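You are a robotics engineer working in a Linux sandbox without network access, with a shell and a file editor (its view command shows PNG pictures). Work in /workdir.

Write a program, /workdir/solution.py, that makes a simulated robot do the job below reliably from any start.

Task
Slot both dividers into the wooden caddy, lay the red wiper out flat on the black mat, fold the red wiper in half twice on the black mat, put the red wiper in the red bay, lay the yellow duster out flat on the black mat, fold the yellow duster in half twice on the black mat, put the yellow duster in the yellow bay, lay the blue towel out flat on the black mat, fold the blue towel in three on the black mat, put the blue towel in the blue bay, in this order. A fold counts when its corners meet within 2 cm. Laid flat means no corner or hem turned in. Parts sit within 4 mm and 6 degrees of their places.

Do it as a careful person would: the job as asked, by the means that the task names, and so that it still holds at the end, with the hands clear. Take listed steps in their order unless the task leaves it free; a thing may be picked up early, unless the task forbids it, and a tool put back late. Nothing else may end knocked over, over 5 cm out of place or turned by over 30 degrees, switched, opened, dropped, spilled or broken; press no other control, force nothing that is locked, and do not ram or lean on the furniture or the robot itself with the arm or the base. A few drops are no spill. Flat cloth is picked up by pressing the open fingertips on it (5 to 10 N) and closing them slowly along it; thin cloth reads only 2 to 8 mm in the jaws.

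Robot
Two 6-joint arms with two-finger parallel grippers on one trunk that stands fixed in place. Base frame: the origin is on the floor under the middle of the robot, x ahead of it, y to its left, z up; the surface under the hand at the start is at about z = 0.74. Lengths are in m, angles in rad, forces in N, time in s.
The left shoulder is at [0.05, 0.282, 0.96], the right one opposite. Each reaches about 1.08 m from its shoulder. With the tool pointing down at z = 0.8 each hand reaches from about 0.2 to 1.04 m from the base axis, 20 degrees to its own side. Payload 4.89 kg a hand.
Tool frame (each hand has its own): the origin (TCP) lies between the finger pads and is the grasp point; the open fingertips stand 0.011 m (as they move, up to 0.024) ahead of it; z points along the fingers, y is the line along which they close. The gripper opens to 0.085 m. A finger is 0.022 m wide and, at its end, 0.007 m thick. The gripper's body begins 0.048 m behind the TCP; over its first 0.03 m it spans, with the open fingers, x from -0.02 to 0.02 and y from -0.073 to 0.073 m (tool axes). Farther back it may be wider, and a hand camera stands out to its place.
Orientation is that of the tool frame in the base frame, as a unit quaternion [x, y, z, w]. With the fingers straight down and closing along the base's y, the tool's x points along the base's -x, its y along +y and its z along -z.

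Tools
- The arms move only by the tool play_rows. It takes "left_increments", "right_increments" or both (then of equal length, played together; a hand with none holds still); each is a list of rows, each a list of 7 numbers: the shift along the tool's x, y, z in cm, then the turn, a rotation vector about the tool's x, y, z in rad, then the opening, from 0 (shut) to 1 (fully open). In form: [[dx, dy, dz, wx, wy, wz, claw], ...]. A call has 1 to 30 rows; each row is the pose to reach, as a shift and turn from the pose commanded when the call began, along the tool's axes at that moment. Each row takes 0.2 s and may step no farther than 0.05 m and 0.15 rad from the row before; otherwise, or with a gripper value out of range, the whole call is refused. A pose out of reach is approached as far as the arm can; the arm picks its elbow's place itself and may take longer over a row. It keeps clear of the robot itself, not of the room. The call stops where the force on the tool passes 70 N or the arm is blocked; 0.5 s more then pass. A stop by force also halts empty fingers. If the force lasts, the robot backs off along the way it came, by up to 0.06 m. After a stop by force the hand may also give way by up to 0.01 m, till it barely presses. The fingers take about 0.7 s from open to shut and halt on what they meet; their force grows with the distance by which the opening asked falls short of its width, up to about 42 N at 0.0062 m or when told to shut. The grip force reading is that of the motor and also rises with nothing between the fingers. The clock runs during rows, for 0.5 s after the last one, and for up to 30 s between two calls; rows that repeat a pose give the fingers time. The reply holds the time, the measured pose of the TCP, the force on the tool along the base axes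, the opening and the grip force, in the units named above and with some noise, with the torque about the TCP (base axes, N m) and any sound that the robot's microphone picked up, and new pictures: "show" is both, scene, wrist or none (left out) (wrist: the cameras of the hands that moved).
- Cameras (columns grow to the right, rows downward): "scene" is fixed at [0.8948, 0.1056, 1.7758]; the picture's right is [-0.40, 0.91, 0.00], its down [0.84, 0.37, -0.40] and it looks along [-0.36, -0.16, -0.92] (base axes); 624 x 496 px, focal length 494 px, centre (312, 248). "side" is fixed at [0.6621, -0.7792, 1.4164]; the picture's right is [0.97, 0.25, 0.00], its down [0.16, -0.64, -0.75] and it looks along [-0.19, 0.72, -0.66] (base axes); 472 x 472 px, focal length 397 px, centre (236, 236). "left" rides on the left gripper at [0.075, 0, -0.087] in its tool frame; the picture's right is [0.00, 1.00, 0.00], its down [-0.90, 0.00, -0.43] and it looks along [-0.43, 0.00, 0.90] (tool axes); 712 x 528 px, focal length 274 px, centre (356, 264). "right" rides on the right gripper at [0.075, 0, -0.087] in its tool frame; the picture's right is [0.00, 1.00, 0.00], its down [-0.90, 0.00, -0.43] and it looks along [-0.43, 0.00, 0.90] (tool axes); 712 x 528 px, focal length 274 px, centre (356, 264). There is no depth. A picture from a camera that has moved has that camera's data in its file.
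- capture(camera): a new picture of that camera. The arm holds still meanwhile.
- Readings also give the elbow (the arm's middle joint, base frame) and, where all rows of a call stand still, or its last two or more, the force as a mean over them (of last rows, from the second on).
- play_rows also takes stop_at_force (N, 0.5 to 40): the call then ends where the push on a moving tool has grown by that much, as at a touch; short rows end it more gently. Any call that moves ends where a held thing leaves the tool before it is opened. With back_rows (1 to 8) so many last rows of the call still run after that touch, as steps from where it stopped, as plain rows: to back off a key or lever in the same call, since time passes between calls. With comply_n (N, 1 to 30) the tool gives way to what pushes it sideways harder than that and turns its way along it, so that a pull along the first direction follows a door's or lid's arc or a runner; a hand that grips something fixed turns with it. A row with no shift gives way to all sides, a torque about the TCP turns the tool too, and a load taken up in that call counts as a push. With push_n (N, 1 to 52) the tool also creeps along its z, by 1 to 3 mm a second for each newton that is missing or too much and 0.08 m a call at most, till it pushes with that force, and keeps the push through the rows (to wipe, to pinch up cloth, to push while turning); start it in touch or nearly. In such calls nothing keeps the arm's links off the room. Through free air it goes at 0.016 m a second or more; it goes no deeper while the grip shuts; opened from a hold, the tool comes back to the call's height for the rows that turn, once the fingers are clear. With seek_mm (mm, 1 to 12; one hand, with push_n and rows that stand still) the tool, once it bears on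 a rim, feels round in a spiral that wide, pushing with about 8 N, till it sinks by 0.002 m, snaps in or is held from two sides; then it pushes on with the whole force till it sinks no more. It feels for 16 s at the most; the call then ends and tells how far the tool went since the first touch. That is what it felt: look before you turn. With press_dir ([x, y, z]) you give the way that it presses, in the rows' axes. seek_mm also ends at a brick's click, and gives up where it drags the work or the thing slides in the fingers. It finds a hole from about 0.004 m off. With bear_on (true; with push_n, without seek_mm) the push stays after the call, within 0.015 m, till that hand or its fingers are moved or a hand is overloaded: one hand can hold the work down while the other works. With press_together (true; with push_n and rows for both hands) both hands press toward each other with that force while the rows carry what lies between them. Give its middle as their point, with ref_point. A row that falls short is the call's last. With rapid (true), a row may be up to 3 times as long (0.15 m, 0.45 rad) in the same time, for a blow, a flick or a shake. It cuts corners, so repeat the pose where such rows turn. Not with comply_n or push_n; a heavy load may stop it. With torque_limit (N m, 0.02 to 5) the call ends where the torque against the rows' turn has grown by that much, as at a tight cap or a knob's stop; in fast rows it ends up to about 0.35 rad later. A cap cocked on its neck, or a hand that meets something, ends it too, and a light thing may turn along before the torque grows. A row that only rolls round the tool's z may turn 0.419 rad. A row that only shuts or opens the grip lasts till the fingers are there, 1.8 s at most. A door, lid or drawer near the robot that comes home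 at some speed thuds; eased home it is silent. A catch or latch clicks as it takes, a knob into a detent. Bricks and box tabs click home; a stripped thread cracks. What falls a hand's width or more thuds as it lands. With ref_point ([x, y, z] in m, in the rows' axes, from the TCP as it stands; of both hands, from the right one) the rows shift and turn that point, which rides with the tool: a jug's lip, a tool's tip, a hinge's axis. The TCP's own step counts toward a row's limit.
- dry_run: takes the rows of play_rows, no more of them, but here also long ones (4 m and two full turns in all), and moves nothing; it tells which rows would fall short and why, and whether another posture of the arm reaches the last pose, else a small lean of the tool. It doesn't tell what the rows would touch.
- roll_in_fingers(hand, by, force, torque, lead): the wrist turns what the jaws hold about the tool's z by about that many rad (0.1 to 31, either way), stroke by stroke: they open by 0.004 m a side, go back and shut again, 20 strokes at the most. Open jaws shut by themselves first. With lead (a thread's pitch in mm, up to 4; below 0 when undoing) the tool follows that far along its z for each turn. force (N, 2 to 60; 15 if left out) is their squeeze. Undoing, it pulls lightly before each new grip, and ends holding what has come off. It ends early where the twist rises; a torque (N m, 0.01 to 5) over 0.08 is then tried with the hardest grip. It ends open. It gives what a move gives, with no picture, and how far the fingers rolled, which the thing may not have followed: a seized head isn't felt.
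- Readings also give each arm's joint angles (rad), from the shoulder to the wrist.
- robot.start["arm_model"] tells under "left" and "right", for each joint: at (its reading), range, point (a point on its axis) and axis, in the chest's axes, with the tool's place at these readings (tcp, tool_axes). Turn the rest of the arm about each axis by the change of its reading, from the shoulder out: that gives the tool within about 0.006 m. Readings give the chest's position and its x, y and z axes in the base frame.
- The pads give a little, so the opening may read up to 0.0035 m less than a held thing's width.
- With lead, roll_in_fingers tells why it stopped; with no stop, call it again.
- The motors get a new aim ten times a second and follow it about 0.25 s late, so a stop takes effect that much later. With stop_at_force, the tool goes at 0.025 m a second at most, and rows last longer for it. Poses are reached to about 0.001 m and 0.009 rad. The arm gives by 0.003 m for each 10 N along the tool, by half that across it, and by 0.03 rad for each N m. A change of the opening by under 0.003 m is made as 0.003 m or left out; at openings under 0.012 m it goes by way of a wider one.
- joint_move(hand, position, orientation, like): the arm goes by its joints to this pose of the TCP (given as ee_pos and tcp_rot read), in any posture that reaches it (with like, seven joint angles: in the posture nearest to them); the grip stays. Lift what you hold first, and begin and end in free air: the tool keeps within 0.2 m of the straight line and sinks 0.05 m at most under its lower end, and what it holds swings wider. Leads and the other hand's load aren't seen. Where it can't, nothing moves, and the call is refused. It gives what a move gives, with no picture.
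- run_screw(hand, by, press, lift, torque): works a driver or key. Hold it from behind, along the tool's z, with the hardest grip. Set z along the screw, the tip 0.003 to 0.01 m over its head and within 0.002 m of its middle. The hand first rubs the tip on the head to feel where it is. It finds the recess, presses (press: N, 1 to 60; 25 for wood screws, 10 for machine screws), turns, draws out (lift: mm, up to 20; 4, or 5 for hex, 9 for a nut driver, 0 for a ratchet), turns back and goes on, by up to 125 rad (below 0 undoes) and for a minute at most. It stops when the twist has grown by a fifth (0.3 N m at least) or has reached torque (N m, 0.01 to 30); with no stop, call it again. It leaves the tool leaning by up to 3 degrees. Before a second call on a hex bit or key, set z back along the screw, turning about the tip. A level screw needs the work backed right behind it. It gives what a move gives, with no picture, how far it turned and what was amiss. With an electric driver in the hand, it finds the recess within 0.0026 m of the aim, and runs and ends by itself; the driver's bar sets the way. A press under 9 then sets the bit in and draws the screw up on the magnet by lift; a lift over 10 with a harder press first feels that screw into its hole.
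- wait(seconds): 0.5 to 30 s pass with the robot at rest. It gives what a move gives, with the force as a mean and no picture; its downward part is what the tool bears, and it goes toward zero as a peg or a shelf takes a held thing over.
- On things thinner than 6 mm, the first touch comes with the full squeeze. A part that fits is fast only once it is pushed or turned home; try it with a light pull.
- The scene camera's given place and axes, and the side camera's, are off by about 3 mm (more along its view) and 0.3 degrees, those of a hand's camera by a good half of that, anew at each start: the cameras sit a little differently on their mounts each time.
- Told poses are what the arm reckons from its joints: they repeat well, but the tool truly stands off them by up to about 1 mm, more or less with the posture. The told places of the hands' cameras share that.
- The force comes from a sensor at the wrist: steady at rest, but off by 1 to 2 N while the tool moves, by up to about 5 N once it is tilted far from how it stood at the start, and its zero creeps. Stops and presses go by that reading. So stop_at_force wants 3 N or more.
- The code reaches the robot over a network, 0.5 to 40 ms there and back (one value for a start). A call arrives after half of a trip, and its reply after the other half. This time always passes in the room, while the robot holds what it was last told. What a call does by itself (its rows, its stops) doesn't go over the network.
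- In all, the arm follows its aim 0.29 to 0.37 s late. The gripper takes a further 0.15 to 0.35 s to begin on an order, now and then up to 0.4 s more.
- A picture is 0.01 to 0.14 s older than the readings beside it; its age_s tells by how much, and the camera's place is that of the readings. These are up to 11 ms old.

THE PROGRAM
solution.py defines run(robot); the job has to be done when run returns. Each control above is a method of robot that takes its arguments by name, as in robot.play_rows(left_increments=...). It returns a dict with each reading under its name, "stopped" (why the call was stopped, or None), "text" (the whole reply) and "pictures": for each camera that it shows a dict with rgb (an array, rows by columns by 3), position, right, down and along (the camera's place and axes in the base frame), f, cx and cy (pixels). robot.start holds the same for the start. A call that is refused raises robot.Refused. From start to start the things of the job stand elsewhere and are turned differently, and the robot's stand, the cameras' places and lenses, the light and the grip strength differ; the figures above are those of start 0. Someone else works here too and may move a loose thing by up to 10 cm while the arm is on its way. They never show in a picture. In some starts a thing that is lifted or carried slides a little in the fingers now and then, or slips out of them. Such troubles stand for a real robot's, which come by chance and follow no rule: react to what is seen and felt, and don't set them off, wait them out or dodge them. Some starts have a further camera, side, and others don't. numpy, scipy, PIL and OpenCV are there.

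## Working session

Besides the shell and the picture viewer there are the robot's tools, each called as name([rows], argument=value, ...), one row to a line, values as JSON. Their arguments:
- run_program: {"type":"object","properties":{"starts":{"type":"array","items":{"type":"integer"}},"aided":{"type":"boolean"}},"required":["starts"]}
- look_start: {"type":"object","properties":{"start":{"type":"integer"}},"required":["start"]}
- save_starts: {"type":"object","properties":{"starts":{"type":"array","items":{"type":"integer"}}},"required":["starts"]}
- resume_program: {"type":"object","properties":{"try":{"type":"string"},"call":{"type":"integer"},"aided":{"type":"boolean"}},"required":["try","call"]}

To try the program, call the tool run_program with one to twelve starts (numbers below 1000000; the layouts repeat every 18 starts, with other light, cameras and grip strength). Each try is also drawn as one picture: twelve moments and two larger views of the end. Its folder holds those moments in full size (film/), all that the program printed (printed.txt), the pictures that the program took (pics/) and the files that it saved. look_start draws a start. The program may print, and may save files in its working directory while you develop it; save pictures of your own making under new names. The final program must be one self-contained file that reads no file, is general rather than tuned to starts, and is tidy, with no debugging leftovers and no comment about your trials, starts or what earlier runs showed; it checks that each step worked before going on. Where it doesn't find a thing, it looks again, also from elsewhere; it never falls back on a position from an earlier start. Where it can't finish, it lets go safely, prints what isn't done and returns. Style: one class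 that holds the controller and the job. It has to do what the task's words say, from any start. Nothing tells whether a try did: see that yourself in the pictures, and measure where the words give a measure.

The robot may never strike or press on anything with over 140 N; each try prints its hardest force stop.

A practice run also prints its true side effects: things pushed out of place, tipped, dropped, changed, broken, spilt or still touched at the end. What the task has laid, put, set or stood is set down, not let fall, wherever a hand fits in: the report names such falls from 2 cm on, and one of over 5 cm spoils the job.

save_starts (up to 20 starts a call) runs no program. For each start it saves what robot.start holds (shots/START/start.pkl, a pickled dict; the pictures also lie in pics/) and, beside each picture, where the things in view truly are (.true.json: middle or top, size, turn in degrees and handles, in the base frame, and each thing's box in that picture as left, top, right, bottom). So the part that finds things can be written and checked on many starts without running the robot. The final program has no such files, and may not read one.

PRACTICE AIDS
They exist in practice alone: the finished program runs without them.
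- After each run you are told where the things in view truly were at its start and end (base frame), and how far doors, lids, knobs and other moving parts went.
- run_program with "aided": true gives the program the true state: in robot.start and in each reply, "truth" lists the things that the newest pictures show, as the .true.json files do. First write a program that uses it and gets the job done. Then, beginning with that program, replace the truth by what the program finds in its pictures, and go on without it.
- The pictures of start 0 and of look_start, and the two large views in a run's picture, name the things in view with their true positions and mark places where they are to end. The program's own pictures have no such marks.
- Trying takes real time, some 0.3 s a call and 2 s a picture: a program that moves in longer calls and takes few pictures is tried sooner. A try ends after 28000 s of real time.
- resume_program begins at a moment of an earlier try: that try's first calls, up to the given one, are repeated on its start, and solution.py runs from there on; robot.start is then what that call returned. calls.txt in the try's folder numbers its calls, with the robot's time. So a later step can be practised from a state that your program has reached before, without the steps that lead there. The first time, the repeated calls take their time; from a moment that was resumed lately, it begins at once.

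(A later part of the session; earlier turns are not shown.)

run_program(starts=[72,73,74,75,76,77,78,79,80,81,82,83])

```text
start 72: the program ran to its end; ended at 1581 s after 903 calls; force stops 0; side effects: none; picture: runs/137_start72/film.png
truly, at the start (base frame, m): long divider middle [0.747, -0.226, 0.772], turned -93.0 degrees; short divider middle [0.707, -0.224, 0.772], turned -93.0 degrees; red wiper middle [0.679, 0.157, 0.757], its own corners [[0.66, 0.254, 0.741], [0.626, 0.16, 0.741], [0.69, 0.133, 0.756], [0.663, 0.202, 0.76]], 22% lying open; black mat top [0.412, 0.125, 0.744], turned -90.0 degrees; red bay top [0.372, -0.155, 0.746], turned -90.0 degrees; yellow duster middle [0.84, 0.041, 0.757], its own corners [[0.856, 0.148, 0.744], [0.843, 0.069, 0.741], [0.777, -0.064, 0.741], [0.908, 0.047, 0.741]], 27% lying open; yellow bay top [0.562, -0.155, 0.746], turned -90.0 degrees; blue towel middle [0.606, 0.414, 0.757], its own corners [[0.647, 0.501, 0.741], [0.653, 0.398, 0.741], [0.601, 0.326, 0.741], [0.5, 0.364, 0.741]], 27% lying open; blue bay top [0.467, -0.31, 0.746], turned -90.0 degrees; divider rest middle [0.727, -0.225, 0.752], turned -93.0 degrees; wooden caddy middle [0.467, -0.225, 0.762], turned -90.0 degrees; red scrap tray middle [0.627, 0.565, 0.756], turned -90.0 degrees; short stitching lock middle [0.622, -0.54, 0.748], turned -96.0 degrees; long stitching lock middle [0.752, -0.54, 0.748], turned -87.0 degrees; blue impeller middle [0.577, 0.69, 0.758], turned -78.0 degrees
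truly, at the end (base frame, m): long divider middle [0.467, -0.24, 0.77], turned 180.0 degrees; short divider middle [0.468, -0.156, 0.77], turned -90.0 degrees; red wiper middle [0.357, -0.156, 0.75], its own corners [[0.307, -0.222, 0.747], [0.303, -0.219, 0.756], [0.292, -0.214, 0.759], [0.306, -0.203, 0.751]], 27% lying open; black mat top [0.412, 0.125, 0.744], turned -90.0 degrees; red bay top [0.373, -0.154, 0.746], turned -90.0 degrees; yellow duster middle [0.546, -0.155, 0.75], its own corners [[0.492, -0.219, 0.748], [0.487, -0.206, 0.756], [0.484, -0.215, 0.756], [0.495, -0.203, 0.747]], 27% lying open; yellow bay top [0.563, -0.154, 0.746], turned -90.0 degrees; blue towel middle [0.606, 0.414, 0.757], its own corners [[0.647, 0.501, 0.741], [0.653, 0.398, 0.741], [0.601, 0.326, 0.741], [0.5, 0.364, 0.741]], 27% lying open; blue bay top [0.468, -0.309, 0.746], turned -90.0 degrees; wooden caddy middle [0.468, -0.224, 0.762], turned -90.0 degrees; red scrap tray middle [0.627, 0.565, 0.756], turned -90.0 degrees; divider rest middle [0.727, -0.225, 0.752], turned -93.0 degrees; short stitching lock middle [0.622, -0.54, 0.748], turned -96.0 degrees
trouble: something slipped out of the fingers
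solution.py:1055: RuntimeWarning: invalid value encountered in scalar divide
  astray = np.arccos(np.clip([first["sides"][0] @ line / span, -second["sides"][1] @ line / span], -1, 1))
trouble: the time is up
not done: lay out, fold and stow the blue cloth (the time is up)

start 73: the program ran to its end; ended at 1134 s after 679 calls; force stops 0; side effects: none; picture: runs/137_start73/film.png
truly, at the start (base frame, m): long divider middle [0.806, -0.235, 0.772], turned -95.0 degrees; short divider middle [0.766, -0.232, 0.772], turned -95.0 degrees; red wiper middle [0.73, -0.007, 0.757], its own corners [[0.682, 0.086, 0.741], [0.691, -0.011, 0.741], [0.792, -0.046, 0.741], [0.757, 0.059, 0.741]], 25% lying open; black mat top [0.462, 0.025, 0.744], turned -90.0 degrees; red bay top [0.422, -0.255, 0.746], turned -90.0 degrees; yellow duster middle [0.959, 0.036, 0.754], its own corners [[0.949, 0.148, 0.745], [0.959, 0.052, 0.741], [0.945, -0.09, 0.741], [1.03, 0.049, 0.741]], 26% lying open; yellow bay top [0.612, -0.255, 0.746], turned -90.0 degrees; blue towel middle [0.72, 0.284, 0.754], its own corners [[0.732, 0.382, 0.741], [0.773, 0.289, 0.741], [0.73, 0.195, 0.741], [0.595, 0.231, 0.741]], 33% lying open; blue bay top [0.517, -0.41, 0.746], turned -90.0 degrees; wooden caddy middle [0.517, -0.325, 0.762], turned -90.0 degrees; divider rest middle [0.786, -0.234, 0.752], turned -95.0 degrees; red scrap tray middle [0.677, 0.465, 0.756], turned -90.0 degrees
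truly, at the end (base frame, m): long divider middle [0.523, -0.341, 0.77], turned 180.0 degrees; short divider middle [0.523, -0.256, 0.77], turned -90.0 degrees; red wiper middle [0.415, -0.253, 0.75], its own corners [[0.356, -0.315, 0.747], [0.352, -0.312, 0.747], [0.352, -0.312, 0.754], [0.353, -0.295, 0.753]], 26% lying open; black mat top [0.462, 0.025, 0.744], turned -90.0 degrees; red bay top [0.429, -0.254, 0.746], turned -90.0 degrees; yellow duster middle [0.706, -0.405, 0.77], its own corners [[0.656, -0.414, 0.749], [0.651, -0.46, 0.747], [0.665, -0.297, 0.757], [0.763, -0.304, 0.741]], 32% lying open; yellow bay top [0.619, -0.255, 0.746], turned -90.0 degrees; blue towel middle [0.544, -0.409, 0.753], its own corners [[0.66, -0.383, 0.747], [0.645, -0.455, 0.758], [0.42, -0.453, 0.759], [0.417, -0.368, 0.747]], 32% lying open; blue bay top [0.523, -0.41, 0.746], turned -90.0 degrees; wooden caddy middle [0.523, -0.324, 0.762], turned -90.0 degrees; red scrap tray middle [0.677, 0.465, 0.756], turned -90.0 degrees; blue impeller middle [0.627, 0.59, 0.758], turned -78.0 degrees; short stitching lock middle [0.672, -0.64, 0.748], turned -96.0 degrees; long stitching lock middle [0.672, -0.69, 0.748], turned -90.0 degrees; cracked impeller middle [0.737, 0.59, 0.758], turned -90.0 degrees; medium stitching lock middle [0.672, -0.74, 0.748], turned -84.0 degrees
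trouble: something slipped out of the fingers
trouble: the long divider does not go in as it is held
trouble: the cloth slipped out of the hand
trouble: a pose is out of reach
trouble: a pose is out of reach
not done: lay out, fold and stow the yellow cloth (a pose is out of reach)

start 74: the program ran to its end; ended at 1060 s after 601 calls; force stops 0; side effects: none; picture: runs/137_start74/film.png
truly, at the start (base frame, m): long divider middle [0.865, -0.258, 0.772], turned -88.0 degrees; short divider middle [0.825, -0.259, 0.772], turned -88.0 degrees; red wiper middle [0.769, 0.092, 0.758], its own corners [[0.74, 0.187, 0.756], [0.711, 0.093, 0.741], [0.817, 0.056, 0.741], [0.773, 0.172, 0.741]], 27% lying open; black mat top [0.512, 0.075, 0.744], turned -90.0 degrees; red bay top [0.472, -0.205, 0.746], turned -90.0 degrees; yellow duster middle [0.967, 0.114, 0.754], its own corners [[0.963, 0.228, 0.741], [0.952, 0.137, 0.74], [0.959, -0.035, 0.741], [0.984, 0.149, 0.75]], 25% lying open; yellow bay top [0.662, -0.205, 0.746], turned -90.0 degrees; blue towel middle [0.684, 0.349, 0.756], its own corners [[0.716, 0.425, 0.741], [0.714, 0.32, 0.741], [0.681, 0.248, 0.741], [0.562, 0.387, 0.742]], 35% lying open; blue bay top [0.567, -0.36, 0.746], turned -90.0 degrees; wooden caddy middle [0.567, -0.275, 0.762], turned -90.0 degrees
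truly, at the end (base frame, m): long divider middle [0.568, -0.292, 0.77], turned -180.0 degrees; short divider middle [0.568, -0.207, 0.77], turned -90.0 degrees; red wiper middle [0.457, -0.208, 0.75], its own corners [[0.398, -0.269, 0.758], [0.395, -0.268, 0.75], [0.397, -0.27, 0.749], [0.401, -0.268, 0.747]], 25% lying open; black mat top [0.512, 0.075, 0.744], turned -90.0 degrees; red bay top [0.473, -0.206, 0.746], turned -90.0 degrees; yellow duster middle [0.65, -0.206, 0.749], its own corners [[0.588, -0.268, 0.747], [0.585, -0.264, 0.747], [0.629, -0.266, 0.762], [0.637, -0.265, 0.753]], 27% lying open; yellow bay top [0.663, -0.205, 0.746], turned -90.0 degrees; blue towel middle [0.571, -0.366, 0.749], its own corners [[0.708, -0.332, 0.748], [0.71, -0.405, 0.749], [0.436, -0.41, 0.757], [0.433, -0.329, 0.747]], 35% lying open; blue bay top [0.569, -0.36, 0.746], turned -90.0 degrees; wooden caddy middle [0.569, -0.275, 0.762], turned -90.0 degrees; red scrap tray middle [0.727, 0.515, 0.756], turned -90.0 degrees; blue impeller middle [0.677, 0.64, 0.758], turned -78.0 degrees; short stitching lock middle [0.722, -0.59, 0.748], turned -96.0 degrees; long stitching lock middle [0.722, -0.64, 0.748], turned -90.0 degrees; cracked impeller middle [0.787, 0.64, 0.758], turned -90.0 degrees; medium stitching lock middle [0.722, -0.69, 0.748], turned -84.0 degrees
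all done

start 75: the program ran to its end; ended at 1489 s after 864 calls; force stops 0; side effects: none; picture: runs/137_start75/film.png
truly, at the start (base frame, m): long divider middle [0.759, -0.328, 0.772], turned -72.0 degrees; short divider middle [0.721, -0.34, 0.772], turned -72.0 degrees; red wiper middle [0.678, 0.01, 0.754], its own corners [[0.61, 0.096, 0.741], [0.616, 0.013, 0.741], [0.701, -0.025, 0.741], [0.677, 0.075, 0.745]], 30% lying open; black mat top [0.412, 0.025, 0.744], turned -90.0 degrees; red bay top [0.372, -0.255, 0.746], turned -90.0 degrees; yellow duster middle [0.821, 0.035, 0.753], its own corners [[0.815, 0.149, 0.743], [0.803, 0.059, 0.74], [0.768, -0.092, 0.741], [0.904, 0.06, 0.741]], 32% lying open; yellow bay top [0.562, -0.255, 0.746], turned -90.0 degrees; blue towel middle [0.629, 0.284, 0.758], its own corners [[0.653, 0.385, 0.741], [0.683, 0.273, 0.741], [0.654, 0.191, 0.741], [0.504, 0.235, 0.741]], 33% lying open; blue bay top [0.467, -0.41, 0.746], turned -90.0 degrees; wooden caddy middle [0.467, -0.325, 0.762], turned -90.0 degrees; divider rest middle [0.74, -0.334, 0.752], turned -72.0 degrees; short stitching lock middle [0.622, -0.64, 0.748], turned -96.0 degrees; long stitching lock middle [0.622, -0.69, 0.748], turned -90.0 degrees; long stitching lock middle [0.752, -0.64, 0.748], turned -87.0 degrees; red scrap tray middle [0.627, 0.465, 0.756], turned -90.0 degrees
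truly, at the end (base frame, m): long divider middle [0.47, -0.34, 0.77], turned 0.0 degrees; short divider middle [0.47, -0.256, 0.77], turned 90.0 degrees; red wiper middle [0.361, -0.256, 0.75], its own corners [[0.301, -0.319, 0.749], [0.297, -0.315, 0.755], [0.302, -0.319, 0.756], [0.307, -0.319, 0.747]], 27% lying open; black mat top [0.412, 0.025, 0.744], turned -90.0 degrees; red bay top [0.375, -0.254, 0.746], turned -90.0 degrees; yellow duster middle [0.55, -0.258, 0.749], its own corners [[0.488, -0.32, 0.751], [0.496, -0.315, 0.753], [0.499, -0.322, 0.747], [0.488, -0.318, 0.75]], 25% lying open; yellow bay top [0.565, -0.254, 0.746], turned -90.0 degrees; blue towel middle [0.474, -0.414, 0.749], its own corners [[0.61, -0.371, 0.747], [0.598, -0.455, 0.748], [0.336, -0.456, 0.752], [0.336, -0.385, 0.747]], 35% lying open; blue bay top [0.47, -0.409, 0.746], turned -90.0 degrees; wooden caddy middle [0.47, -0.324, 0.762], turned -90.0 degrees; red scrap tray middle [0.627, 0.465, 0.756], turned -90.0 degrees; blue impeller middle [0.577, 0.59, 0.758], turned -78.0 degrees; short stitching lock middle [0.622, -0.64, 0.748], turned -96.0 degrees; long stitching lock middle [0.622, -0.69, 0.748], turned -90.0 degrees; cracked impeller middle [0.687, 0.59, 0.758], turned -90.0 degrees; divider rest middle [0.743, -0.333, 0.752], turned -72.0 degrees
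all done

start 76: the program ran to its end; ended at 1528 s after 858 calls; force stops 0; side effects: none; picture: runs/137_start76/film.png
truly, at the start (base frame, m): long divider middle [0.807, -0.295, 0.772], turned -84.0 degrees; short divider middle [0.767, -0.3, 0.772], turned -84.0 degrees; red wiper middle [0.713, 0.046, 0.756], its own corners [[0.658, 0.137, 0.741], [0.666, 0.048, 0.741], [0.756, 0.022, 0.741], [0.737, 0.111, 0.743]], 22% lying open; black mat top [0.462, 0.025, 0.744], turned -90.0 degrees; red bay top [0.422, -0.255, 0.746], turned -90.0 degrees; yellow duster middle [0.926, 0.033, 0.754], its own corners [[0.902, 0.148, 0.741], [0.901, 0.06, 0.741], [0.915, -0.089, 0.741], [1.004, 0.056, 0.741]], 30% lying open; yellow bay top [0.612, -0.255, 0.746], turned -90.0 degrees; blue towel middle [0.677, 0.297, 0.757], its own corners [[0.746, 0.383, 0.741], [0.73, 0.27, 0.741], [0.674, 0.213, 0.741], [0.557, 0.255, 0.741]], 30% lying open; blue bay top [0.517, -0.41, 0.746], turned -90.0 degrees; divider rest middle [0.787, -0.298, 0.752], turned -84.0 degrees; wooden caddy middle [0.517, -0.325, 0.762], turned -90.0 degrees; red scrap tray middle [0.677, 0.465, 0.756], turned -90.0 degrees; short stitching lock middle [0.672, -0.64, 0.748], turned -96.0 degrees; long stitching lock middle [0.802, -0.64, 0.748], turned -87.0 degrees; long stitching lock middle [0.672, -0.69, 0.748], turned -90.0 degrees
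truly, at the end (base frame, m): long divider middle [0.518, -0.341, 0.77], turned 0.0 degrees; short divider middle [0.518, -0.257, 0.77], turned 90.0 degrees; red wiper middle [0.411, -0.252, 0.75], its own corners [[0.361, -0.315, 0.759], [0.347, -0.312, 0.76], [0.346, -0.314, 0.747], [0.356, -0.302, 0.747]], 27% lying open; black mat top [0.462, 0.025, 0.744], turned -90.0 degrees; red bay top [0.424, -0.255, 0.746], turned -90.0 degrees; yellow duster middle [0.602, -0.257, 0.75], its own corners [[0.538, -0.312, 0.76], [0.541, -0.318, 0.751], [0.55, -0.322, 0.747], [0.548, -0.316, 0.758]], 26% lying open; yellow bay top [0.614, -0.255, 0.746], turned -90.0 degrees; blue towel middle [0.42, 0.029, 0.747], its own corners [[0.565, -0.083, 0.745], [0.328, -0.089, 0.745], [0.376, 0.122, 0.745], [0.512, 0.19, 0.748]], 87% lying open; blue bay top [0.518, -0.41, 0.746], turned -90.0 degrees; wooden caddy middle [0.518, -0.325, 0.762], turned -90.0 degrees
solution.py:1055: RuntimeWarning: invalid value encountered in scalar divide
  astray = np.arccos(np.clip([first["sides"][0] @ line / span, -second["sides"][1] @ line / span], -1, 1))
trouble: the time is up
not done: lay out, fold and stow the blue cloth (the time is up)

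start 77: the program ran to its end; ended at 1001 s after 537 calls; force stops 0; side effects: none; picture: runs/137_start77/film.png
truly, at the start (base frame, m): long divider middle [0.761, -0.22, 0.772], turned -88.0 degrees; short divider middle [0.721, -0.221, 0.772], turned -88.0 degrees; red wiper middle [0.653, 0.142, 0.754], its own corners [[0.596, 0.221, 0.741], [0.612, 0.161, 0.741], [0.692, 0.138, 0.763], [0.605, 0.202, 0.748]], 25% lying open; black mat top [0.412, 0.125, 0.744], turned -90.0 degrees; red bay top [0.372, -0.155, 0.746], turned -90.0 degrees; yellow duster middle [0.87, 0.131, 0.754], its own corners [[0.867, 0.245, 0.743], [0.844, 0.157, 0.74], [0.877, -0.004, 0.741], [0.867, 0.17, 0.76]], 21% lying open; yellow bay top [0.562, -0.155, 0.746], turned -90.0 degrees; blue towel middle [0.619, 0.416, 0.759], its own corners [[0.63, 0.484, 0.744], [0.669, 0.4, 0.741], [0.603, 0.33, 0.741], [0.506, 0.376, 0.741]], 27% lying open; blue bay top [0.467, -0.31, 0.746], turned -90.0 degrees; divider rest middle [0.741, -0.221, 0.752], turned -88.0 degrees; wooden caddy middle [0.467, -0.225, 0.762], turned -90.0 degrees; red scrap tray middle [0.627, 0.565, 0.756], turned -90.0 degrees; cracked impeller middle [0.687, 0.69, 0.758], turned -90.0 degrees; short stitching lock middle [0.622, -0.54, 0.748], turned -96.0 degrees; blue impeller middle [0.577, 0.69, 0.758], turned -78.0 degrees
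truly, at the end (base frame, m): long divider middle [0.467, -0.241, 0.77], turned -180.0 degrees; short divider middle [0.467, -0.157, 0.77], turned -90.0 degrees; red wiper middle [0.36, -0.157, 0.75], its own corners [[0.292, -0.218, 0.753], [0.294, -0.211, 0.749], [0.294, -0.218, 0.747], [0.317, -0.221, 0.762]], 27% lying open; black mat top [0.412, 0.125, 0.744], turned -90.0 degrees; red bay top [0.372, -0.156, 0.746], turned -90.0 degrees; yellow duster middle [0.545, -0.158, 0.749], its own corners [[0.493, -0.219, 0.747], [0.497, -0.215, 0.755], [0.484, -0.22, 0.756], [0.483, -0.215, 0.747]], 26% lying open; yellow bay top [0.562, -0.155, 0.746], turned -90.0 degrees; blue towel middle [0.469, -0.316, 0.749], its own corners [[0.604, -0.277, 0.747], [0.606, -0.354, 0.753], [0.333, -0.361, 0.754], [0.331, -0.285, 0.747]], 36% lying open; blue bay top [0.467, -0.31, 0.746], turned -90.0 degrees; wooden caddy middle [0.467, -0.225, 0.762], turned -90.0 degrees; red scrap tray middle [0.627, 0.565, 0.756], turned -90.0 degrees; blue impeller middle [0.577, 0.69, 0.758], turned -78.0 degrees; short stitching lock middle [0.622, -0.54, 0.748], turned -96.0 degrees; long stitching lock middle [0.622, -0.59, 0.748], turned -90.0 degrees; cracked impeller middle [0.687, 0.69, 0.758], turned -90.0 degrees; divider rest middle [0.74, -0.221, 0.752], turned -87.0 degrees
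all done

start 78: the program ran to its end; ended at 1643 s after 955 calls; force stops 0; side effects: none; picture: runs/137_start78/film.png
truly, at the start (base frame, m): long divider middle [0.863, -0.186, 0.772], turned -86.0 degrees; short divider middle [0.823, -0.189, 0.772], turned -86.0 degrees; red wiper middle [0.763, 0.116, 0.756], its own corners [[0.716, 0.207, 0.741], [0.713, 0.114, 0.741], [0.804, 0.081, 0.741], [0.779, 0.192, 0.741]], 25% lying open; black mat top [0.512, 0.075, 0.744], turned -90.0 degrees; red bay top [0.472, -0.205, 0.746], turned -90.0 degrees; yellow duster middle [0.978, 0.13, 0.754], its own corners [[0.94, 0.242, 0.741], [0.98, 0.147, 0.74], [0.982, 0.005, 0.741], [1.061, 0.168, 0.741]], 35% lying open; yellow bay top [0.662, -0.205, 0.746], turned -90.0 degrees; blue towel middle [0.725, 0.375, 0.756], its own corners [[0.765, 0.456, 0.741], [0.782, 0.364, 0.742], [0.708, 0.29, 0.741], [0.63, 0.365, 0.741]], 28% lying open; blue bay top [0.567, -0.36, 0.746], turned -90.0 degrees; wooden caddy middle [0.567, -0.275, 0.762], turned -90.0 degrees; divider rest middle [0.843, -0.187, 0.752], turned -86.0 degrees; red scrap tray middle [0.727, 0.515, 0.756], turned -90.0 degrees; short stitching lock middle [0.722, -0.59, 0.748], turned -96.0 degrees
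truly, at the end (base frame, m): long divider middle [0.567, -0.29, 0.77], turned 180.0 degrees; short divider middle [0.568, -0.206, 0.77], turned -90.0 degrees; red wiper middle [0.459, -0.206, 0.751], its own corners [[0.406, -0.271, 0.748], [0.41, -0.267, 0.759], [0.395, -0.26, 0.76], [0.395, -0.263, 0.754]], 27% lying open; black mat top [0.512, 0.075, 0.744], turned -90.0 degrees; red bay top [0.473, -0.204, 0.746], turned -90.0 degrees; yellow duster middle [0.646, -0.207, 0.749], its own corners [[0.591, -0.271, 0.747], [0.584, -0.264, 0.747], [0.584, -0.268, 0.747], [0.586, -0.261, 0.756]], 27% lying open; yellow bay top [0.663, -0.204, 0.746], turned -90.0 degrees; blue towel middle [0.725, 0.375, 0.756], its own corners [[0.765, 0.456, 0.741], [0.782, 0.364, 0.742], [0.708, 0.29, 0.741], [0.63, 0.365, 0.741]], 28% lying open; blue bay top [0.568, -0.359, 0.746], turned -90.0 degrees; wooden caddy middle [0.568, -0.274, 0.762], turned -90.0 degrees; red scrap tray middle [0.727, 0.515, 0.756], turned -90.0 degrees; divider rest middle [0.843, -0.187, 0.752], turned -86.0 degrees; short stitching lock middle [0.722, -0.59, 0.748], turned -96.0 degrees; cracked impeller middle [0.787, 0.64, 0.758], turned -90.0 degrees
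solution.py:1055: RuntimeWarning: invalid value encountered in scalar divide
  astray = np.arccos(np.clip([first["sides"][0] @ line / span, -second["sides"][1] @ line / span], -1, 1))
trouble: the time is up
not done: lay out, fold and stow the blue cloth (the time is up)

start 79: the program ran to its end; ended at 1509 s after 822 calls; force stops 0; side effects: none; picture: runs/137_start79/film.png
truly, at the start (base frame, m): long divider middle [0.693, -0.311, 0.772], turned -100.0 degrees; short divider middle [0.653, -0.304, 0.772], turned -100.0 degrees; red wiper middle [0.625, -0.038, 0.756], its own corners [[0.586, 0.06, 0.76], [0.564, -0.023, 0.741], [0.666, -0.074, 0.741], [0.629, 0.037, 0.743]], 24% lying open; black mat top [0.362, -0.025, 0.744], turned -90.0 degrees; red bay top [0.322, -0.305, 0.746], turned -90.0 degrees; yellow duster middle [0.802, -0.02, 0.753], its own corners [[0.811, 0.097, 0.741], [0.782, 0.006, 0.74], [0.746, -0.125, 0.741], [0.829, 0.009, 0.778]], 23% lying open; yellow bay top [0.512, -0.305, 0.746], turned -90.0 degrees; blue towel middle [0.586, 0.245, 0.757], its own corners [[0.622, 0.317, 0.741], [0.583, 0.241, 0.741], [0.557, 0.151, 0.741], [0.473, 0.203, 0.741]], 27% lying open; blue bay top [0.417, -0.46, 0.746], turned -90.0 degrees; divider rest middle [0.673, -0.308, 0.752], turned -100.0 degrees; wooden caddy middle [0.417, -0.375, 0.762], turned -90.0 degrees; red scrap tray middle [0.577, 0.415, 0.756], turned -90.0 degrees; short stitching lock middle [0.572, -0.69, 0.748], turned -96.0 degrees; long stitching lock middle [0.702, -0.69, 0.748], turned -87.0 degrees; cracked impeller middle [0.637, 0.54, 0.758], turned -90.0 degrees; long stitching lock middle [0.572, -0.74, 0.748], turned -90.0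 degrees
truly, at the end (base frame, m): long divider middle [0.418, -0.389, 0.77], turned 180.0 degrees; short divider middle [0.418, -0.305, 0.77], turned 90.0 degrees; red wiper middle [0.31, -0.304, 0.75], its own corners [[0.245, -0.359, 0.747], [0.253, -0.364, 0.747], [0.256, -0.364, 0.756], [0.262, -0.346, 0.753]], 27% lying open; black mat top [0.362, -0.025, 0.744], turned -90.0 degrees; red bay top [0.323, -0.303, 0.746], turned -90.0 degrees; yellow duster middle [0.496, -0.305, 0.749], its own corners [[0.439, -0.367, 0.747], [0.432, -0.36, 0.747], [0.431, -0.362, 0.747], [0.437, -0.359, 0.75]], 27% lying open; yellow bay top [0.513, -0.303, 0.746], turned -90.0 degrees; blue towel middle [0.368, 0.009, 0.745], its own corners [[0.503, 0.143, 0.745], [0.51, -0.113, 0.745], [0.232, -0.123, 0.746], [0.228, 0.134, 0.745]], 100% lying open; blue bay top [0.418, -0.458, 0.746], turned -90.0 degrees; wooden caddy middle [0.418, -0.373, 0.762], turned -90.0 degrees
trouble: a pose is out of reach
trouble: the time is up
not done: lay out, fold and stow the blue cloth (the time is up)

start 80: the program ran to its end; ended at 1191 s after 657 calls; force stops 0; side effects: none; picture: runs/137_start80/film.png
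truly, at the start (base frame, m): long divider middle [0.868, -0.218, 0.772], turned -72.0 degrees; short divider middle [0.83, -0.231, 0.772], turned -72.0 degrees; red wiper middle [0.775, 0.135, 0.758], its own corners [[0.716, 0.222, 0.758], [0.71, 0.139, 0.742], [0.831, 0.1, 0.741], [0.793, 0.207, 0.741]], 24% lying open; black mat top [0.512, 0.125, 0.744], turned -90.0 degrees; red bay top [0.472, -0.155, 0.746], turned -90.0 degrees; yellow duster middle [0.973, 0.147, 0.753], its own corners [[0.956, 0.261, 0.741], [0.949, 0.17, 0.74], [0.94, 0.021, 0.741], [0.976, 0.174, 0.763]], 23% lying open; yellow bay top [0.662, -0.155, 0.746], turned -90.0 degrees; blue towel middle [0.685, 0.417, 0.757], its own corners [[0.704, 0.509, 0.741], [0.726, 0.396, 0.741], [0.666, 0.329, 0.741], [0.572, 0.373, 0.741]], 26% lying open; blue bay top [0.567, -0.31, 0.746], turned -90.0 degrees; red scrap tray middle [0.727, 0.565, 0.756], turned -90.0 degrees; wooden caddy middle [0.567, -0.225, 0.762], turned -90.0 degrees; blue impeller middle [0.677, 0.69, 0.758], turned -78.0 degrees; cracked impeller middle [0.787, 0.69, 0.758], turned -90.0 degrees; divider rest middle [0.849, -0.225, 0.752], turned -72.0 degrees
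truly, at the end (base frame, m): long divider middle [0.566, -0.242, 0.77], turned 0.0 degrees; short divider middle [0.567, -0.157, 0.77], turned 90.0 degrees; red wiper middle [0.456, -0.158, 0.751], its own corners [[0.412, -0.22, 0.76], [0.393, -0.213, 0.754], [0.393, -0.219, 0.753], [0.398, -0.218, 0.747]], 26% lying open; black mat top [0.512, 0.125, 0.744], turned -90.0 degrees; red bay top [0.472, -0.156, 0.746], turned -90.0 degrees; yellow duster middle [0.642, -0.157, 0.749], its own corners [[0.583, -0.218, 0.747], [0.577, -0.21, 0.747], [0.58, -0.217, 0.747], [0.582, -0.216, 0.749]], 26% lying open; yellow bay top [0.662, -0.155, 0.746], turned -90.0 degrees; blue towel middle [0.57, -0.317, 0.75], its own corners [[0.704, -0.277, 0.747], [0.707, -0.355, 0.755], [0.437, -0.366, 0.754], [0.435, -0.283, 0.747]], 36% lying open; blue bay top [0.567, -0.31, 0.746], turned -90.0 degrees; wooden caddy middle [0.567, -0.225, 0.762], turned -90.0 degrees; red scrap tray middle [0.727, 0.565, 0.756], turned -90.0 degrees; short stitching lock middle [0.722, -0.54, 0.748], turned -96.0 degrees; long stitching lock middle [0.722, -0.59, 0.748], turned -90.0 degrees; cracked impeller middle [0.787, 0.69, 0.758], turned -90.0 degrees; medium stitching lock middle [0.722, -0.64, 0.748], turned -84.0 degrees; divider rest middle [0.848, -0.226, 0.752], turned -73.0 degrees
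all done

start 81: the program ran to its end; ended at 1604 s after 898 calls; force stops 0; side effects: none; picture: runs/137_start81/film.png
truly, at the start (base frame, m): long divider middle [0.884, -0.261, 0.772], turned -75.0 degrees; short divider middle [0.845, -0.272, 0.772], turned -75.0 degrees; red wiper middle [0.755, 0.108, 0.756], its own corners [[0.705, 0.199, 0.759], [0.694, 0.117, 0.741], [0.8, 0.088, 0.741], [0.738, 0.187, 0.745]], 21% lying open; black mat top [0.512, 0.075, 0.744], turned -90.0 degrees; red bay top [0.472, -0.205, 0.746], turned -90.0 degrees; yellow duster middle [0.954, 0.109, 0.756], its own corners [[0.992, 0.213, 0.743], [0.954, 0.131, 0.74], [0.879, 0.003, 0.741], [0.961, 0.138, 0.777]], 23% lying open; yellow bay top [0.662, -0.205, 0.746], turned -90.0 degrees; blue towel middle [0.748, 0.371, 0.756], its own corners [[0.781, 0.459, 0.741], [0.807, 0.351, 0.742], [0.753, 0.256, 0.744], [0.641, 0.367, 0.741]], 29% lying open; blue bay top [0.567, -0.36, 0.746], turned -90.0 degrees; wooden caddy middle [0.567, -0.275, 0.762], turned -90.0 degrees; red scrap tray middle [0.727, 0.515, 0.756], turned -90.0 degrees
truly, at the end (base frame, m): long divider middle [0.569, -0.288, 0.77], turned 0.0 degrees; short divider middle [0.57, -0.204, 0.77], turned 90.0 degrees; red wiper middle [0.464, -0.205, 0.751], its own corners [[0.41, -0.275, 0.753], [0.406, -0.263, 0.76], [0.405, -0.261, 0.766], [0.407, -0.262, 0.747]], 26% lying open; black mat top [0.512, 0.075, 0.744], turned -90.0 degrees; red bay top [0.475, -0.202, 0.746], turned -90.0 degrees; yellow duster middle [0.648, -0.204, 0.749], its own corners [[0.591, -0.265, 0.748], [0.587, -0.262, 0.748], [0.591, -0.266, 0.749], [0.589, -0.262, 0.749]], 26% lying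 open; yellow bay top [0.665, -0.202, 0.746], turned -90.0 degrees; blue towel middle [0.748, 0.371, 0.756], its own corners [[0.781, 0.459, 0.741], [0.807, 0.351, 0.742], [0.753, 0.256, 0.744], [0.641, 0.367, 0.741]], 29% lying open; blue bay top [0.569, -0.357, 0.746], turned -90.0 degrees; wooden caddy middle [0.569, -0.272, 0.762], turned -90.0 degrees; red scrap tray middle [0.727, 0.515, 0.756], turned -90.0 degrees; blue impeller middle [0.677, 0.64, 0.758], turned -78.0 degrees; divider rest middle [0.864, -0.267, 0.752], turned -75.0 degrees; short stitching lock middle [0.722, -0.59, 0.748], turned -96.0 degrees; cracked impeller middle [0.787, 0.64, 0.758], turned -90.0 degrees
trouble: the corners of the red cloth do not meet
trouble: the time is up
not done: lay out, fold and stow the blue cloth (the time is up)

start 82: the program ran to its end; ended at 1560 s after 878 calls; force stops 0; side effects: none; picture: runs/137_start82/film.png
truly, at the start (base frame, m): long divider middle [0.824, -0.187, 0.772], turned -87.0 degrees; short divider middle [0.784, -0.189, 0.772], turned -87.0 degrees; red wiper middle [0.691, 0.103, 0.755], its own corners [[0.633, 0.182, 0.741], [0.649, 0.122, 0.741], [0.756, 0.089, 0.741], [0.638, 0.173, 0.743]], 25% lying open; black mat top [0.462, 0.075, 0.744], turned -90.0 degrees; red bay top [0.422, -0.205, 0.746], turned -90.0 degrees; yellow duster middle [0.893, 0.055, 0.755], its own corners [[0.861, 0.163, 0.744], [0.881, 0.072, 0.74], [0.953, -0.043, 0.741], [0.931, 0.116, 0.741]], 30% lying open; yellow bay top [0.612, -0.205, 0.746], turned -90.0 degrees; blue towel middle [0.706, 0.364, 0.757], its own corners [[0.775, 0.449, 0.741], [0.777, 0.36, 0.741], [0.701, 0.284, 0.741], [0.582, 0.348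, 0.741]], 29% lying open; blue bay top [0.517, -0.36, 0.746], turned -90.0 degrees; wooden caddy middle [0.517, -0.275, 0.762], turned -90.0 degrees; divider rest middle [0.804, -0.188, 0.752], turned -87.0 degrees; red scrap tray middle [0.677, 0.515, 0.756], turned -90.0 degrees; blue impeller middle [0.627, 0.64, 0.758], turned -78.0 degrees; short stitching lock middle [0.672, -0.59, 0.748], turned -96.0 degrees; cracked impeller middle [0.737, 0.64, 0.758], turned -90.0 degrees
truly, at the end (base frame, m): long divider middle [0.519, -0.289, 0.77], turned 180.0 degrees; short divider middle [0.519, -0.205, 0.77], turned -90.0 degrees; red wiper middle [0.41, -0.201, 0.752], its own corners [[0.346, -0.259, 0.747], [0.344, -0.26, 0.748], [0.359, -0.265, 0.765], [0.36, -0.21, 0.747]], 26% lying open; black mat top [0.462, 0.075, 0.744], turned -90.0 degrees; red bay top [0.424, -0.203, 0.746], turned -90.0 degrees; yellow duster middle [0.598, -0.204, 0.75], its own corners [[0.534, -0.264, 0.751], [0.535, -0.262, 0.746], [0.545, -0.268, 0.749], [0.546, -0.261, 0.753]], 27% lying open; yellow bay top [0.614, -0.204, 0.746], turned -90.0 degrees; blue towel middle [0.431, 0.051, 0.75], its own corners [[0.43, -0.029, 0.745], [0.531, -0.069, 0.75], [0.56, 0.154, 0.745], [0.321, 0.185, 0.745]], 71% lying open; blue bay top [0.518, -0.358, 0.746], turned -90.0 degrees; wooden caddy middle [0.519, -0.273, 0.762], turned -90.0 degrees
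trouble: the corners of the blue cloth do not meet
trouble: the corners of the blue cloth do not meet
trouble: the time is up
not done: lay out, fold and stow the blue cloth (the time is up)

start 83: the program ran to its end; ended at 1562 s after 846 calls; force stops 0; side effects: none; picture: runs/137_start83/film.png
truly, at the start (base frame, m): long divider middle [0.863, -0.236, 0.772], turned -90.0 degrees; short divider middle [0.823, -0.236, 0.772], turned -90.0 degrees; red wiper middle [0.771, 0.061, 0.756], its own corners [[0.714, 0.152, 0.755], [0.718, 0.065, 0.741], [0.816, 0.028, 0.741], [0.743, 0.113, 0.764]], 23% lying open; black mat top [0.512, 0.075, 0.744], turned -90.0 degrees; red bay top [0.472, -0.205, 0.746], turned -90.0 degrees; yellow duster middle [0.967, 0.074, 0.756], its own corners [[0.954, 0.179, 0.741], [0.952, 0.088, 0.741], [0.941, -0.056, 0.741], [1.036, 0.113, 0.741]], 29% lying open; yellow bay top [0.662, -0.205, 0.746], turned -90.0 degrees; blue towel middle [0.729, 0.341, 0.755], its own corners [[0.731, 0.411, 0.748], [0.772, 0.351, 0.742], [0.783, 0.266, 0.741], [0.625, 0.291, 0.741]], 27% lying open; blue bay top [0.567, -0.36, 0.746], turned -90.0 degrees; wooden caddy middle [0.567, -0.275, 0.762], turned -90.0 degrees; red scrap tray middle [0.727, 0.515, 0.756], turned -90.0 degrees
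truly, at the end (base frame, m): long divider middle [0.569, -0.291, 0.77], turned -180.0 degrees; short divider middle [0.569, -0.206, 0.77], turned -90.0 degrees; red wiper middle [0.457, -0.205, 0.75], its own corners [[0.394, -0.262, 0.748], [0.399, -0.261, 0.747], [0.396, -0.26, 0.76], [0.392, -0.265, 0.749]], 27% lying open; black mat top [0.512, 0.075, 0.744], turned -90.0 degrees; red bay top [0.474, -0.205, 0.746], turned -90.0 degrees; yellow duster middle [0.65, -0.205, 0.749], its own corners [[0.582, -0.264, 0.747], [0.588, -0.261, 0.747], [0.637, -0.268, 0.755], [0.627, -0.263, 0.764]], 27% lying open; yellow bay top [0.664, -0.205, 0.746], turned -90.0 degrees; blue towel middle [0.512, 0.08, 0.746], its own corners [[0.635, 0.219, 0.75], [0.396, 0.201, 0.745], [0.388, -0.059, 0.747], [0.631, -0.046, 0.745]], 98% lying open; blue bay top [0.569, -0.36, 0.746], turned -90.0 degrees; wooden caddy middle [0.569, -0.274, 0.762], turned -90.0 degrees
solution.py:1055: RuntimeWarning: invalid value encountered in scalar divide
  astray = np.arccos(np.clip([first["sides"][0] @ line / span, -second["sides"][1] @ line / span], -1, 1))
trouble: the time is up
not done: lay out, fold and stow the blue cloth (the time is up)
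```

```bash
cd /workdir; cp solution.py /tmp/tested_137.py; cp /tmp/final_7000.py solution.py; cp -r src /tmp/src_bak9; ls runs/137_start73 runs/137_start73/film; ls runs/137_start73/pics | wc -l; python3 - <<'E'
import numpy as np,itertools
P={'72r':[[0.307,-0.222,0.747],[0.303,-0.219,0.756],[0.292,-0.214,0.759],[0.306,-0.203,0.751]],
'72y':[[0.492,-0.219,0.748],[0.487,-0.206,0.756],[0.484,-0.215,0.756],[0.495,-0.203,0.747]],
'73r':[[0.356,-0.315,0.747],[0.352,-0.312,0.747],[0.352,-0.312,0.754],[0.353,-0.295,0.753]],
'74r':[[0.398,-0.269,0.758],[0.395,-0.268,0.75],[0.397,-0.27,0.749],[0.401,-0.268,0.747]],
'74y':[[0.588,-0.268,0.747],[0.585,-0.264,0.747],[0.629,-0.266,0.762],[0.637,-0.265,0.753]],
'75r':[[0.301,-0.319,0.749],[0.297,-0.315,0.755],[0.302,-0.319,0.756],[0.307,-0.319,0.747]],
'75y':[[0.488,-0.32,0.751],[0.496,-0.315,0.753],[0.499,-0.322,0.747],[0.488,-0.318,0.75]],
'76r':[[0.361,-0.315,0.759],[0.347,-0.312,0.76],[0.346,-0.314,0.747],[0.356,-0.302,0.747]],
'76y':[[0.538,-0.312,0.76],[0.541,-0.318,0.751],[0.55,-0.322,0.747],[0.548,-0.316,0.758]],
'77r':[[0.292,-0.218,0.753],[0.294,-0.211,0.749],[0.294,-0.218,0.747],[0.317,-0.221,0.762]],
'77y':[[0.493,-0.219,0.747],[0.497,-0.215,0.755],[0.484,-0.22,0.756],[0.483,-0.215,0.747]],
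'78r':[[0.406,-0.271,0.748],[0.41,-0.267,0.759],[0.395,-0.26,0.76],[0.395,-0.263,0.754]],
'78y':[[0.591,-0.271,0.747],[0.584,-0.264,0.747],[0.584,-0.268,0.747],[0.586,-0.261,0.756]],
'79r':[[0.245,-0.359,0.747],[0.253,-0.364,0.747],[0.256,-0.364,0.756],[0.262,-0.346,0.753]],
'79y':[[0.439,-0.367,0.747],[0.432,-0.36,0.747],[0.431,-0.362,0.747],[0.437,-0.359,0.75]],
'80r':[[0.412,-0.22,0.76],[0.393,-0.213,0.754],[0.393,-0.219,0.753],[0.398,-0.218,0.747]],
'80y':[[0.583,-0.218,0.747],[0.577,-0.21,0.747],[0.58,-0.217,0.747],[0.582,-0.216,0.749]],
'81r':[[0.41,-0.275,0.753],[0.406,-0.263,0.76],[0.405,-0.261,0.766],[0.407,-0.262,0.747]],
'81y':[[0.591,-0.265,0.748],[0.587,-0.262,0.748],[0.591,-0.266,0.749],[0.589,-0.262,0.749]],
'82r':[[0.346,-0.259,0.747],[0.344,-0.26,0.748],[0.359,-0.265,0.765],[0.36,-0.21,0.747]],
'82y':[[0.534,-0.264,0.751],[0.535,-0.262,0.746],[0.545,-0.268,0.749],[0.546,-0.261,0.753]],
'83r':[[0.394,-0.262,0.748],[0.399,-0.261,0.747],[0.396,-0.26,0.76],[0.392,-0.265,0.749]],
'83y':[[0.582,-0.264,0.747],[0.588,-0.261,0.747],[0.637,-0.268,0.755],[0.627,-0.263,0.764]]}
for k,v in P.items():
    v=np.array(v); d=v[:,None]-v
    print(k,'3d %.1f  plan %.1f'%(1000*np.linalg.norm(d,axis=2).max(),1000*np.linalg.norm(d[...,:2],axis=2).max()))
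E
head -3 runs/137_start73/calls.txt; grep -n -i "short\|reach\|left the\|stop" runs/137_start73/calls.txt | cut -c1-200 | head -20; cat src/p3.py
```

```text
runs/137_start73:
calls.txt
film
film.png
pics
printed.txt
solution.py

runs/137_start73/film:
00_0s.png
01_37s.png
02_85s.png
03_129s.png
04_188s.png
05_268s.png
06_411s.png
07_569s.png
08_705s.png
09_826s.png
10_1016s.png
11_1134s.png
372
72r 3d 20.8  plan 19.0
72y 3d 18.6  plan 16.3
73r 3d 21.1  plan 20.2
74r 3d 11.4  plan 6.0
74y 3d 52.4  plan 52.0
75r 3d 13.4  plan 10.8
75y 3d 12.1  plan 11.7
76r 3d 19.2  plan 15.6
76y 3d 20.3  plan 15.6
77r 3d 28.2  plan 25.2
77y 3d 16.1  plan 14.0
78r 3d 19.6  plan 16.6
78y 3d 14.4  plan 11.2
79r 3d 22.2  plan 21.4
79y 3d 9.9  plan 9.9
80r 3d 21.1  plan 20.2
80y 3d 10.0  plan 10.0
81r 3d 19.7  plan 14.9
81y 3d 5.7  plan 5.7
82r 3d 57.9  plan 55.0
82y 3d 13.1  plan 12.4
83r 3d 13.4  plan 8.1
83y 3d 55.7  plan 55.1
1 1.5 s play_rows
2 3.4 s play_rows
3 3.4 s capture
    # ------------------------------------------------------------------ handling cloth
    # A grip is a dict: the point to pinch, the direction "out" along which the fingers close (toward the
    # loose flap beside the ridge), and the yaw and pitch of the hand. It may also tell by how much the wrist
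    # rolls toward "out", the slant at which the hand comes down, and how far it gives way as it closes,
    # so that one finger stays put.

    def surface(self, point):
        on_mat = np.abs(np.asarray(point[:2]) - self.mat[:2]).max() < MAT_SIZE / 2 + 0.02
        return self.mat[2] - (0 if on_mat else MAT_THICKNESS)

    @staticmethod
    def hem_grip(corner, side, inset=0.028):
        """The grip near a corner whose ridge runs beside the given one of its two hems."""
        along, across = corner["sides"][side], corner["sides"][1 - side]
        return dict(point=corner["point"] + along * HEM_INSET + across * inset, out=-across, give=across * PINCH / 2)

    def stances(self, hand, grip, goal, turn, leans=(0.0,)):
        """The (cost, yaw, pitch) with which a hand can take a grip and bring it to goal, turning by turn."""
        if "yaw" in grip:
            options = [(self.unwound(hand, grip["point"], grip["yaw"]), grip["pitch"])]
        else:
            options = itertools.product(self.heading(grip["out"]) + np.pi * np.arange(-2.5, 3), leans)
        found = []
        for yaw, pitch in options:
            strain = max(abs(yaw - self.easy_yaw(hand, grip["point"])), abs(yaw + turn - self.easy_yaw(hand, goal)))
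            if strain < 2.7 and all(self.reaches(hand, *self.tips(grip["point"], TABLE + z, yaw, pitch)) for z in (0, 0.07)):
                found.append((0.2 * strain + 3 * abs(pitch) + 0.3 * (pitch > 0), yaw, pitch))
        return sorted(found)

    def plan_pair(self, grips):
        """Give two grips the stances with which the hands get side by side untouched. Return the cost or None."""
        line = grips["left"]["point"] - grips["right"]["point"]
        turn, span = self.wrap(np.pi / 2 - self.heading(line)), np.linalg.norm(line)
        middle = grips["right"]["point"] + line / 2
        choices = [self.stances(hand, grips[hand], self.mat + [0, SIDE[hand] * span / 2, 0], turn, (0, -0.3, 0.3))
                   for hand in HANDS]
        for choice in sorted(itertools.product(*choices), key=lambda pair: pair[0][0] + pair[1][0]):
            room = min(self.clearance({
                hand: self.tips(middle + SIDE[hand] * span / 2 * self.toward(self.heading(line) + turn * f),
                                TABLE, yaw + turn * f, pitch)
                for hand, (_, yaw, pitch) in zip(HANDS, choice)}) for f in (0, 0.3, 0.6, 1))
            if room > 0.022:
                for hand, (_, yaw, pitch) in zip(HANDS, choice):
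                    grips[hand] = dict(grips[hand], yaw=yaw, pitch=pitch)
                return choice[0][0] + choice[1][0] + 0.2 * abs(turn)
        return None

    @staticmethod
    def middle(grips):
        return np.mean([grip["point"] for grip in grips.values()], axis=0)

    def abreast(self, first, second):
        """Grips for both hands that close across the line between two points; close together, they lean apart."""
        right, left = sorted((first, second), key=lambda point: point[1] + 0.3 * point[0])
        line = self.unit(left - right)
        pitch = -float(np.clip((0.15 + 0.02 * abs(line[0]) - self.distance(left, right)) * 4.2, 0, 0.42))
        return {hand: dict(point=point, out=SIDE[hand] * line, pitch=pitch,
                           yaw=self.wrap(self.heading(line) - np.pi / 2) - SIDE[hand] * np.pi / 2)
                for hand, point in zip(HANDS, (left, right))}

    def hold_at(self, hand, grip, height, gap=None):
        """The waypoint for a grip at a height over the mat; the wrist leans further where the reach asks for it."""
        yaw, lean = self.within_twist(hand, grip["point"], grip["yaw"]), grip["out"] * grip.get("roll", 0)
        poses = [self.tips(grip["point"], self.mat[2] + height, yaw, grip["pitch"] + more, gap, lean)
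                 for more in (0, -0.1, 0.1, -0.2, 0.2, -0.3, 0.3)]
        return next((pose for pose in poses if self.reaches(hand, *pose)), poses[0])

    def feasible(self, grips):
        poses = {hand: self.hold_at(hand, grip, 0) for hand, grip in grips.items()}
        return all(self.reaches(hand, *pose) for hand, pose in poses.items()) and self.clearance(poses) > 0.004

    def stage(self, grips):
        """Bring the hands over their grips; if one is to stand before the other, they come one by one."""
        poses = {hand: self.hold_at(hand, grips[hand], 0.11) if hand in grips else self.aside(hand) for hand in HANDS}
        if len(grips) == 2 and abs(self.unit(poses["left"][0] - poses["right"][0])[0]) > 0.5:
            (pos, rot, _), now = poses["right"], self.pos["right"]
            clear = min(self.pos["left"][1] - 0.26, poses["left"][0][1] - 0.26, pos[1] - 0.1)
            self.move({"left": [self.pos["left"], poses["left"]],
                       "right": [np.array([now[0], min(now[1], clear), now[2]]), (np.array([max(pos[0], 0.38), clear, pos[2]]), rot)]},
                      **BRISK)
        self.move({hand: [pose] for hand, pose in poses.items()}, **BRISK)

    def leave(self, hands=HANDS):
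        """Open the hands, lift them off the cloth and part them. Taut cloth clings to them, so they first draw together."""
        room = self.clearance({hand: (self.pos[hand], self.rot[hand]) for hand in HANDS})
        closer = self.unit((self.pos["right"] - self.pos["left"])[:2]) * np.clip(room / 2, 0.003, 0.008) * (len(hands) - 1)
        routes = {}
        for hand in hands:
            slack = self.pos[hand] + self.at(SIDE[hand] * closer, 0.018)
            top = self.at(slack, max(slack[2], TABLE + 0.11))
            routes[hand] = [self.pos[hand] + UP * 0.01, *[(slack, None, max(self.gap[hand], 0.034))] * 3,
                            top, top + [0, -0.08 * (hand == "right"), 0.035]]
        self.move(routes)
        line = self.unit(self.pos["right"] - self.pos["left"])
        if min(self.force(hand) @ line * SIDE[hand] for hand in HANDS) > 3:
            self.move({hand: [route[-2], *[(route[1][0] + self.at(SIDE[hand] * closer, 0), None, 0.06)] * 5, *route[-2:]]
                       for hand, route in routes.items()})

    def approach(self, grips, gap, layers=1):
        """Bring the open fingertips down to just over the cloth."""
        self.move({hand: [self.hold_at(hand, dict(grip, point=grip["point"] - grip.get("slant", 0) * min(height, 0.024)),
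                                       self.surface(grip["point"]) - self.mat[2] - self.retreat(gap) + height, gap)
                          for height in (0.068, 0.024, 0.012, 0.002 + 0.0012 * layers)] for hand, grip in grips.items()})

    def press(self, grips, force, stroke=0.0, gap=NARROW):
        """Press the fingertips on the cloth, and stroke outward a little if asked to."""
        self.approach(grips, gap, 2)
        shifts = [0] * 5 + [stroke / 2, stroke, stroke - 0.003, stroke - 0.003] * int(stroke > 0)
        self.play({hand: [(self.pos[hand] + self.at(grip["out"] * shift, 0), self.rot[hand], gap) for shift in shifts]
                   for hand, grip in grips.items()}, push_n=force)

    def gather(self, grips, gap, narrowed, layers):
        """Press the open fingertips on the cloth and close them along it."""
        self.approach(grips, gap, layers)
        self.play({hand: [(self.pos[hand] + self.at(grip.get("give", (0, 0)), 0) * shut, self.rot[hand], narrowed if shut else gap)
                          for shut in (0, 0, 0, 0, 1, 1)] for hand, grip in grips.items()}, True, push_n=6)

    def lifts(self, grips):
        """Lift a little. True if all hands hold."""
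        self.move({hand: [self.pos[hand] + UP * 0.02] for hand in grips}, may_slip=True)
        self.tag += ' o' + '/'.join(f'{self.opening(h) * 1000:.1f}' for h in grips)  #D
        return all(self.holds(hand) for hand in grips)

    def pinch(self, grips, gap=PINCH, layers=1):
        self.gather(grips, gap, 0.0, layers)
        return self.lifts(grips)

    def close_on(self, grips, height):
        """Stop pressing and close on gathered cloth at a height over the mat; that way its layers stay together."""
        poses = {hand: self.hold_at(hand, grip, height) for hand, grip in grips.items()}
        self.move({hand: [self.pos[hand] + UP * 0.004, pose, pose] for hand, pose in poses.items()}, may_slip=True)
        self.move({hand: [(*pose[:2], 0.0)] * 2 for hand, pose in poses.items()}, may_slip=True)
        return self.lifts(grips)

    def release(self, grips, gap=0.05):
        """Open the fingers while they press on the cloth; the outer one draws the pinched ridge flat again."""
        self.play({hand: [(self.pos[hand], self.rot[hand], 0)] * 4 for hand in grips}, may_slip=True, push_n=5)
        gaps = np.linspace(0, gap, int(gap / 0.007))
        self.play({hand: [(self.pos[hand] + self.at(grip["out"] * wide / 2, -self.retreat(wide)), self.rot[hand], ahead)
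                          for wide, ahead in zip(gaps, [*gaps[1:], gap])] for hand, grip in grips.items()})
        self.rise(grips)

    def put_back(self, grips):
        """Undo a pinch where it was made."""
        self.move({hand: [self.pos[hand] - UP * 0.016] for hand in grips}, may_slip=True)
        self.release({hand: dict(grip, out=grip["out"] * ("give" in grip)) for hand, grip in grips.items()})

    def carry(self, grips, path, **options):
        """Move the hands as one through (middle, turn, height over the mat[, roll]). Return the grips as they then are."""
        grips = {hand: dict(grip, point=(self.pos[hand] + self.rot[hand].apply(UP * FINGERTIP))[:2])
                 for hand, grip in grips.items()}
        routes, moved = {hand: [] for hand in grips}, {}
        for (middle, turn, height, *roll), (hand, grip) in itertools.product(path, grips.items()):
            spin = self.spin(turn).as_matrix()[:2, :2]
            moved[hand] = dict(grip, point=middle + spin @ (grip["point"] - self.middle(grips)),
                               yaw=grip["yaw"] + turn, out=spin @ grip["out"], roll=sum(roll))
            routes[hand].append(self.hold_at(hand, moved[hand], height))
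        self.move(routes, **options)
        return moved

    def trail(self, grips, origin, way, path, step=0.025):
        """Draw held cloth in the direction way, through (distance from origin, height over the mat, roll)."""
        grips = {hand: dict(grip, out=way) for hand, grip in grips.items()}
        return self.carry(grips, [(origin + way * along, 0, height, roll) for along, height, roll in path], step=step)

    def lift(self, grips, goal, height):
        """Lift with both hands, swinging them round each other until they are side by side."""
        start, turn = self.middle(grips), self.wrap(np.pi / 2 - self.heading(grips["left"]["point"] - grips["right"]["point"]))
        return self.carry(grips, [(start + (goal - start) * f, turn * f, height * f ** 0.6) for f in (1 / 3, 2 / 3, 1)])

    def tauten(self, most):
        """Draw the hands apart until the cloth between them pulls, then ease off. True if it did pull."""
        pulled = self.move({hand: [self.pos[hand] + [0, SIDE[hand] * most / 2, 0]] for hand in HANDS},
                           step=0.003, stop_at_force=3)
        pull = (self.force("right") - self.force("left"))[1] / 2
        self.tag += f' d{(self.pos["left"][1] - self.pos["right"][1]) * 1000:.0f} F{pull:.0f}' + '' * pulled + '?' * (not pulled)  #D
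        ease = 0.002 + 0.0005 * np.clip(pull, 0, 12)
        self.move({hand: [self.pos[hand] - [0, SIDE[hand] * ease, 0]] for hand in HANDS})
        return pulled
```

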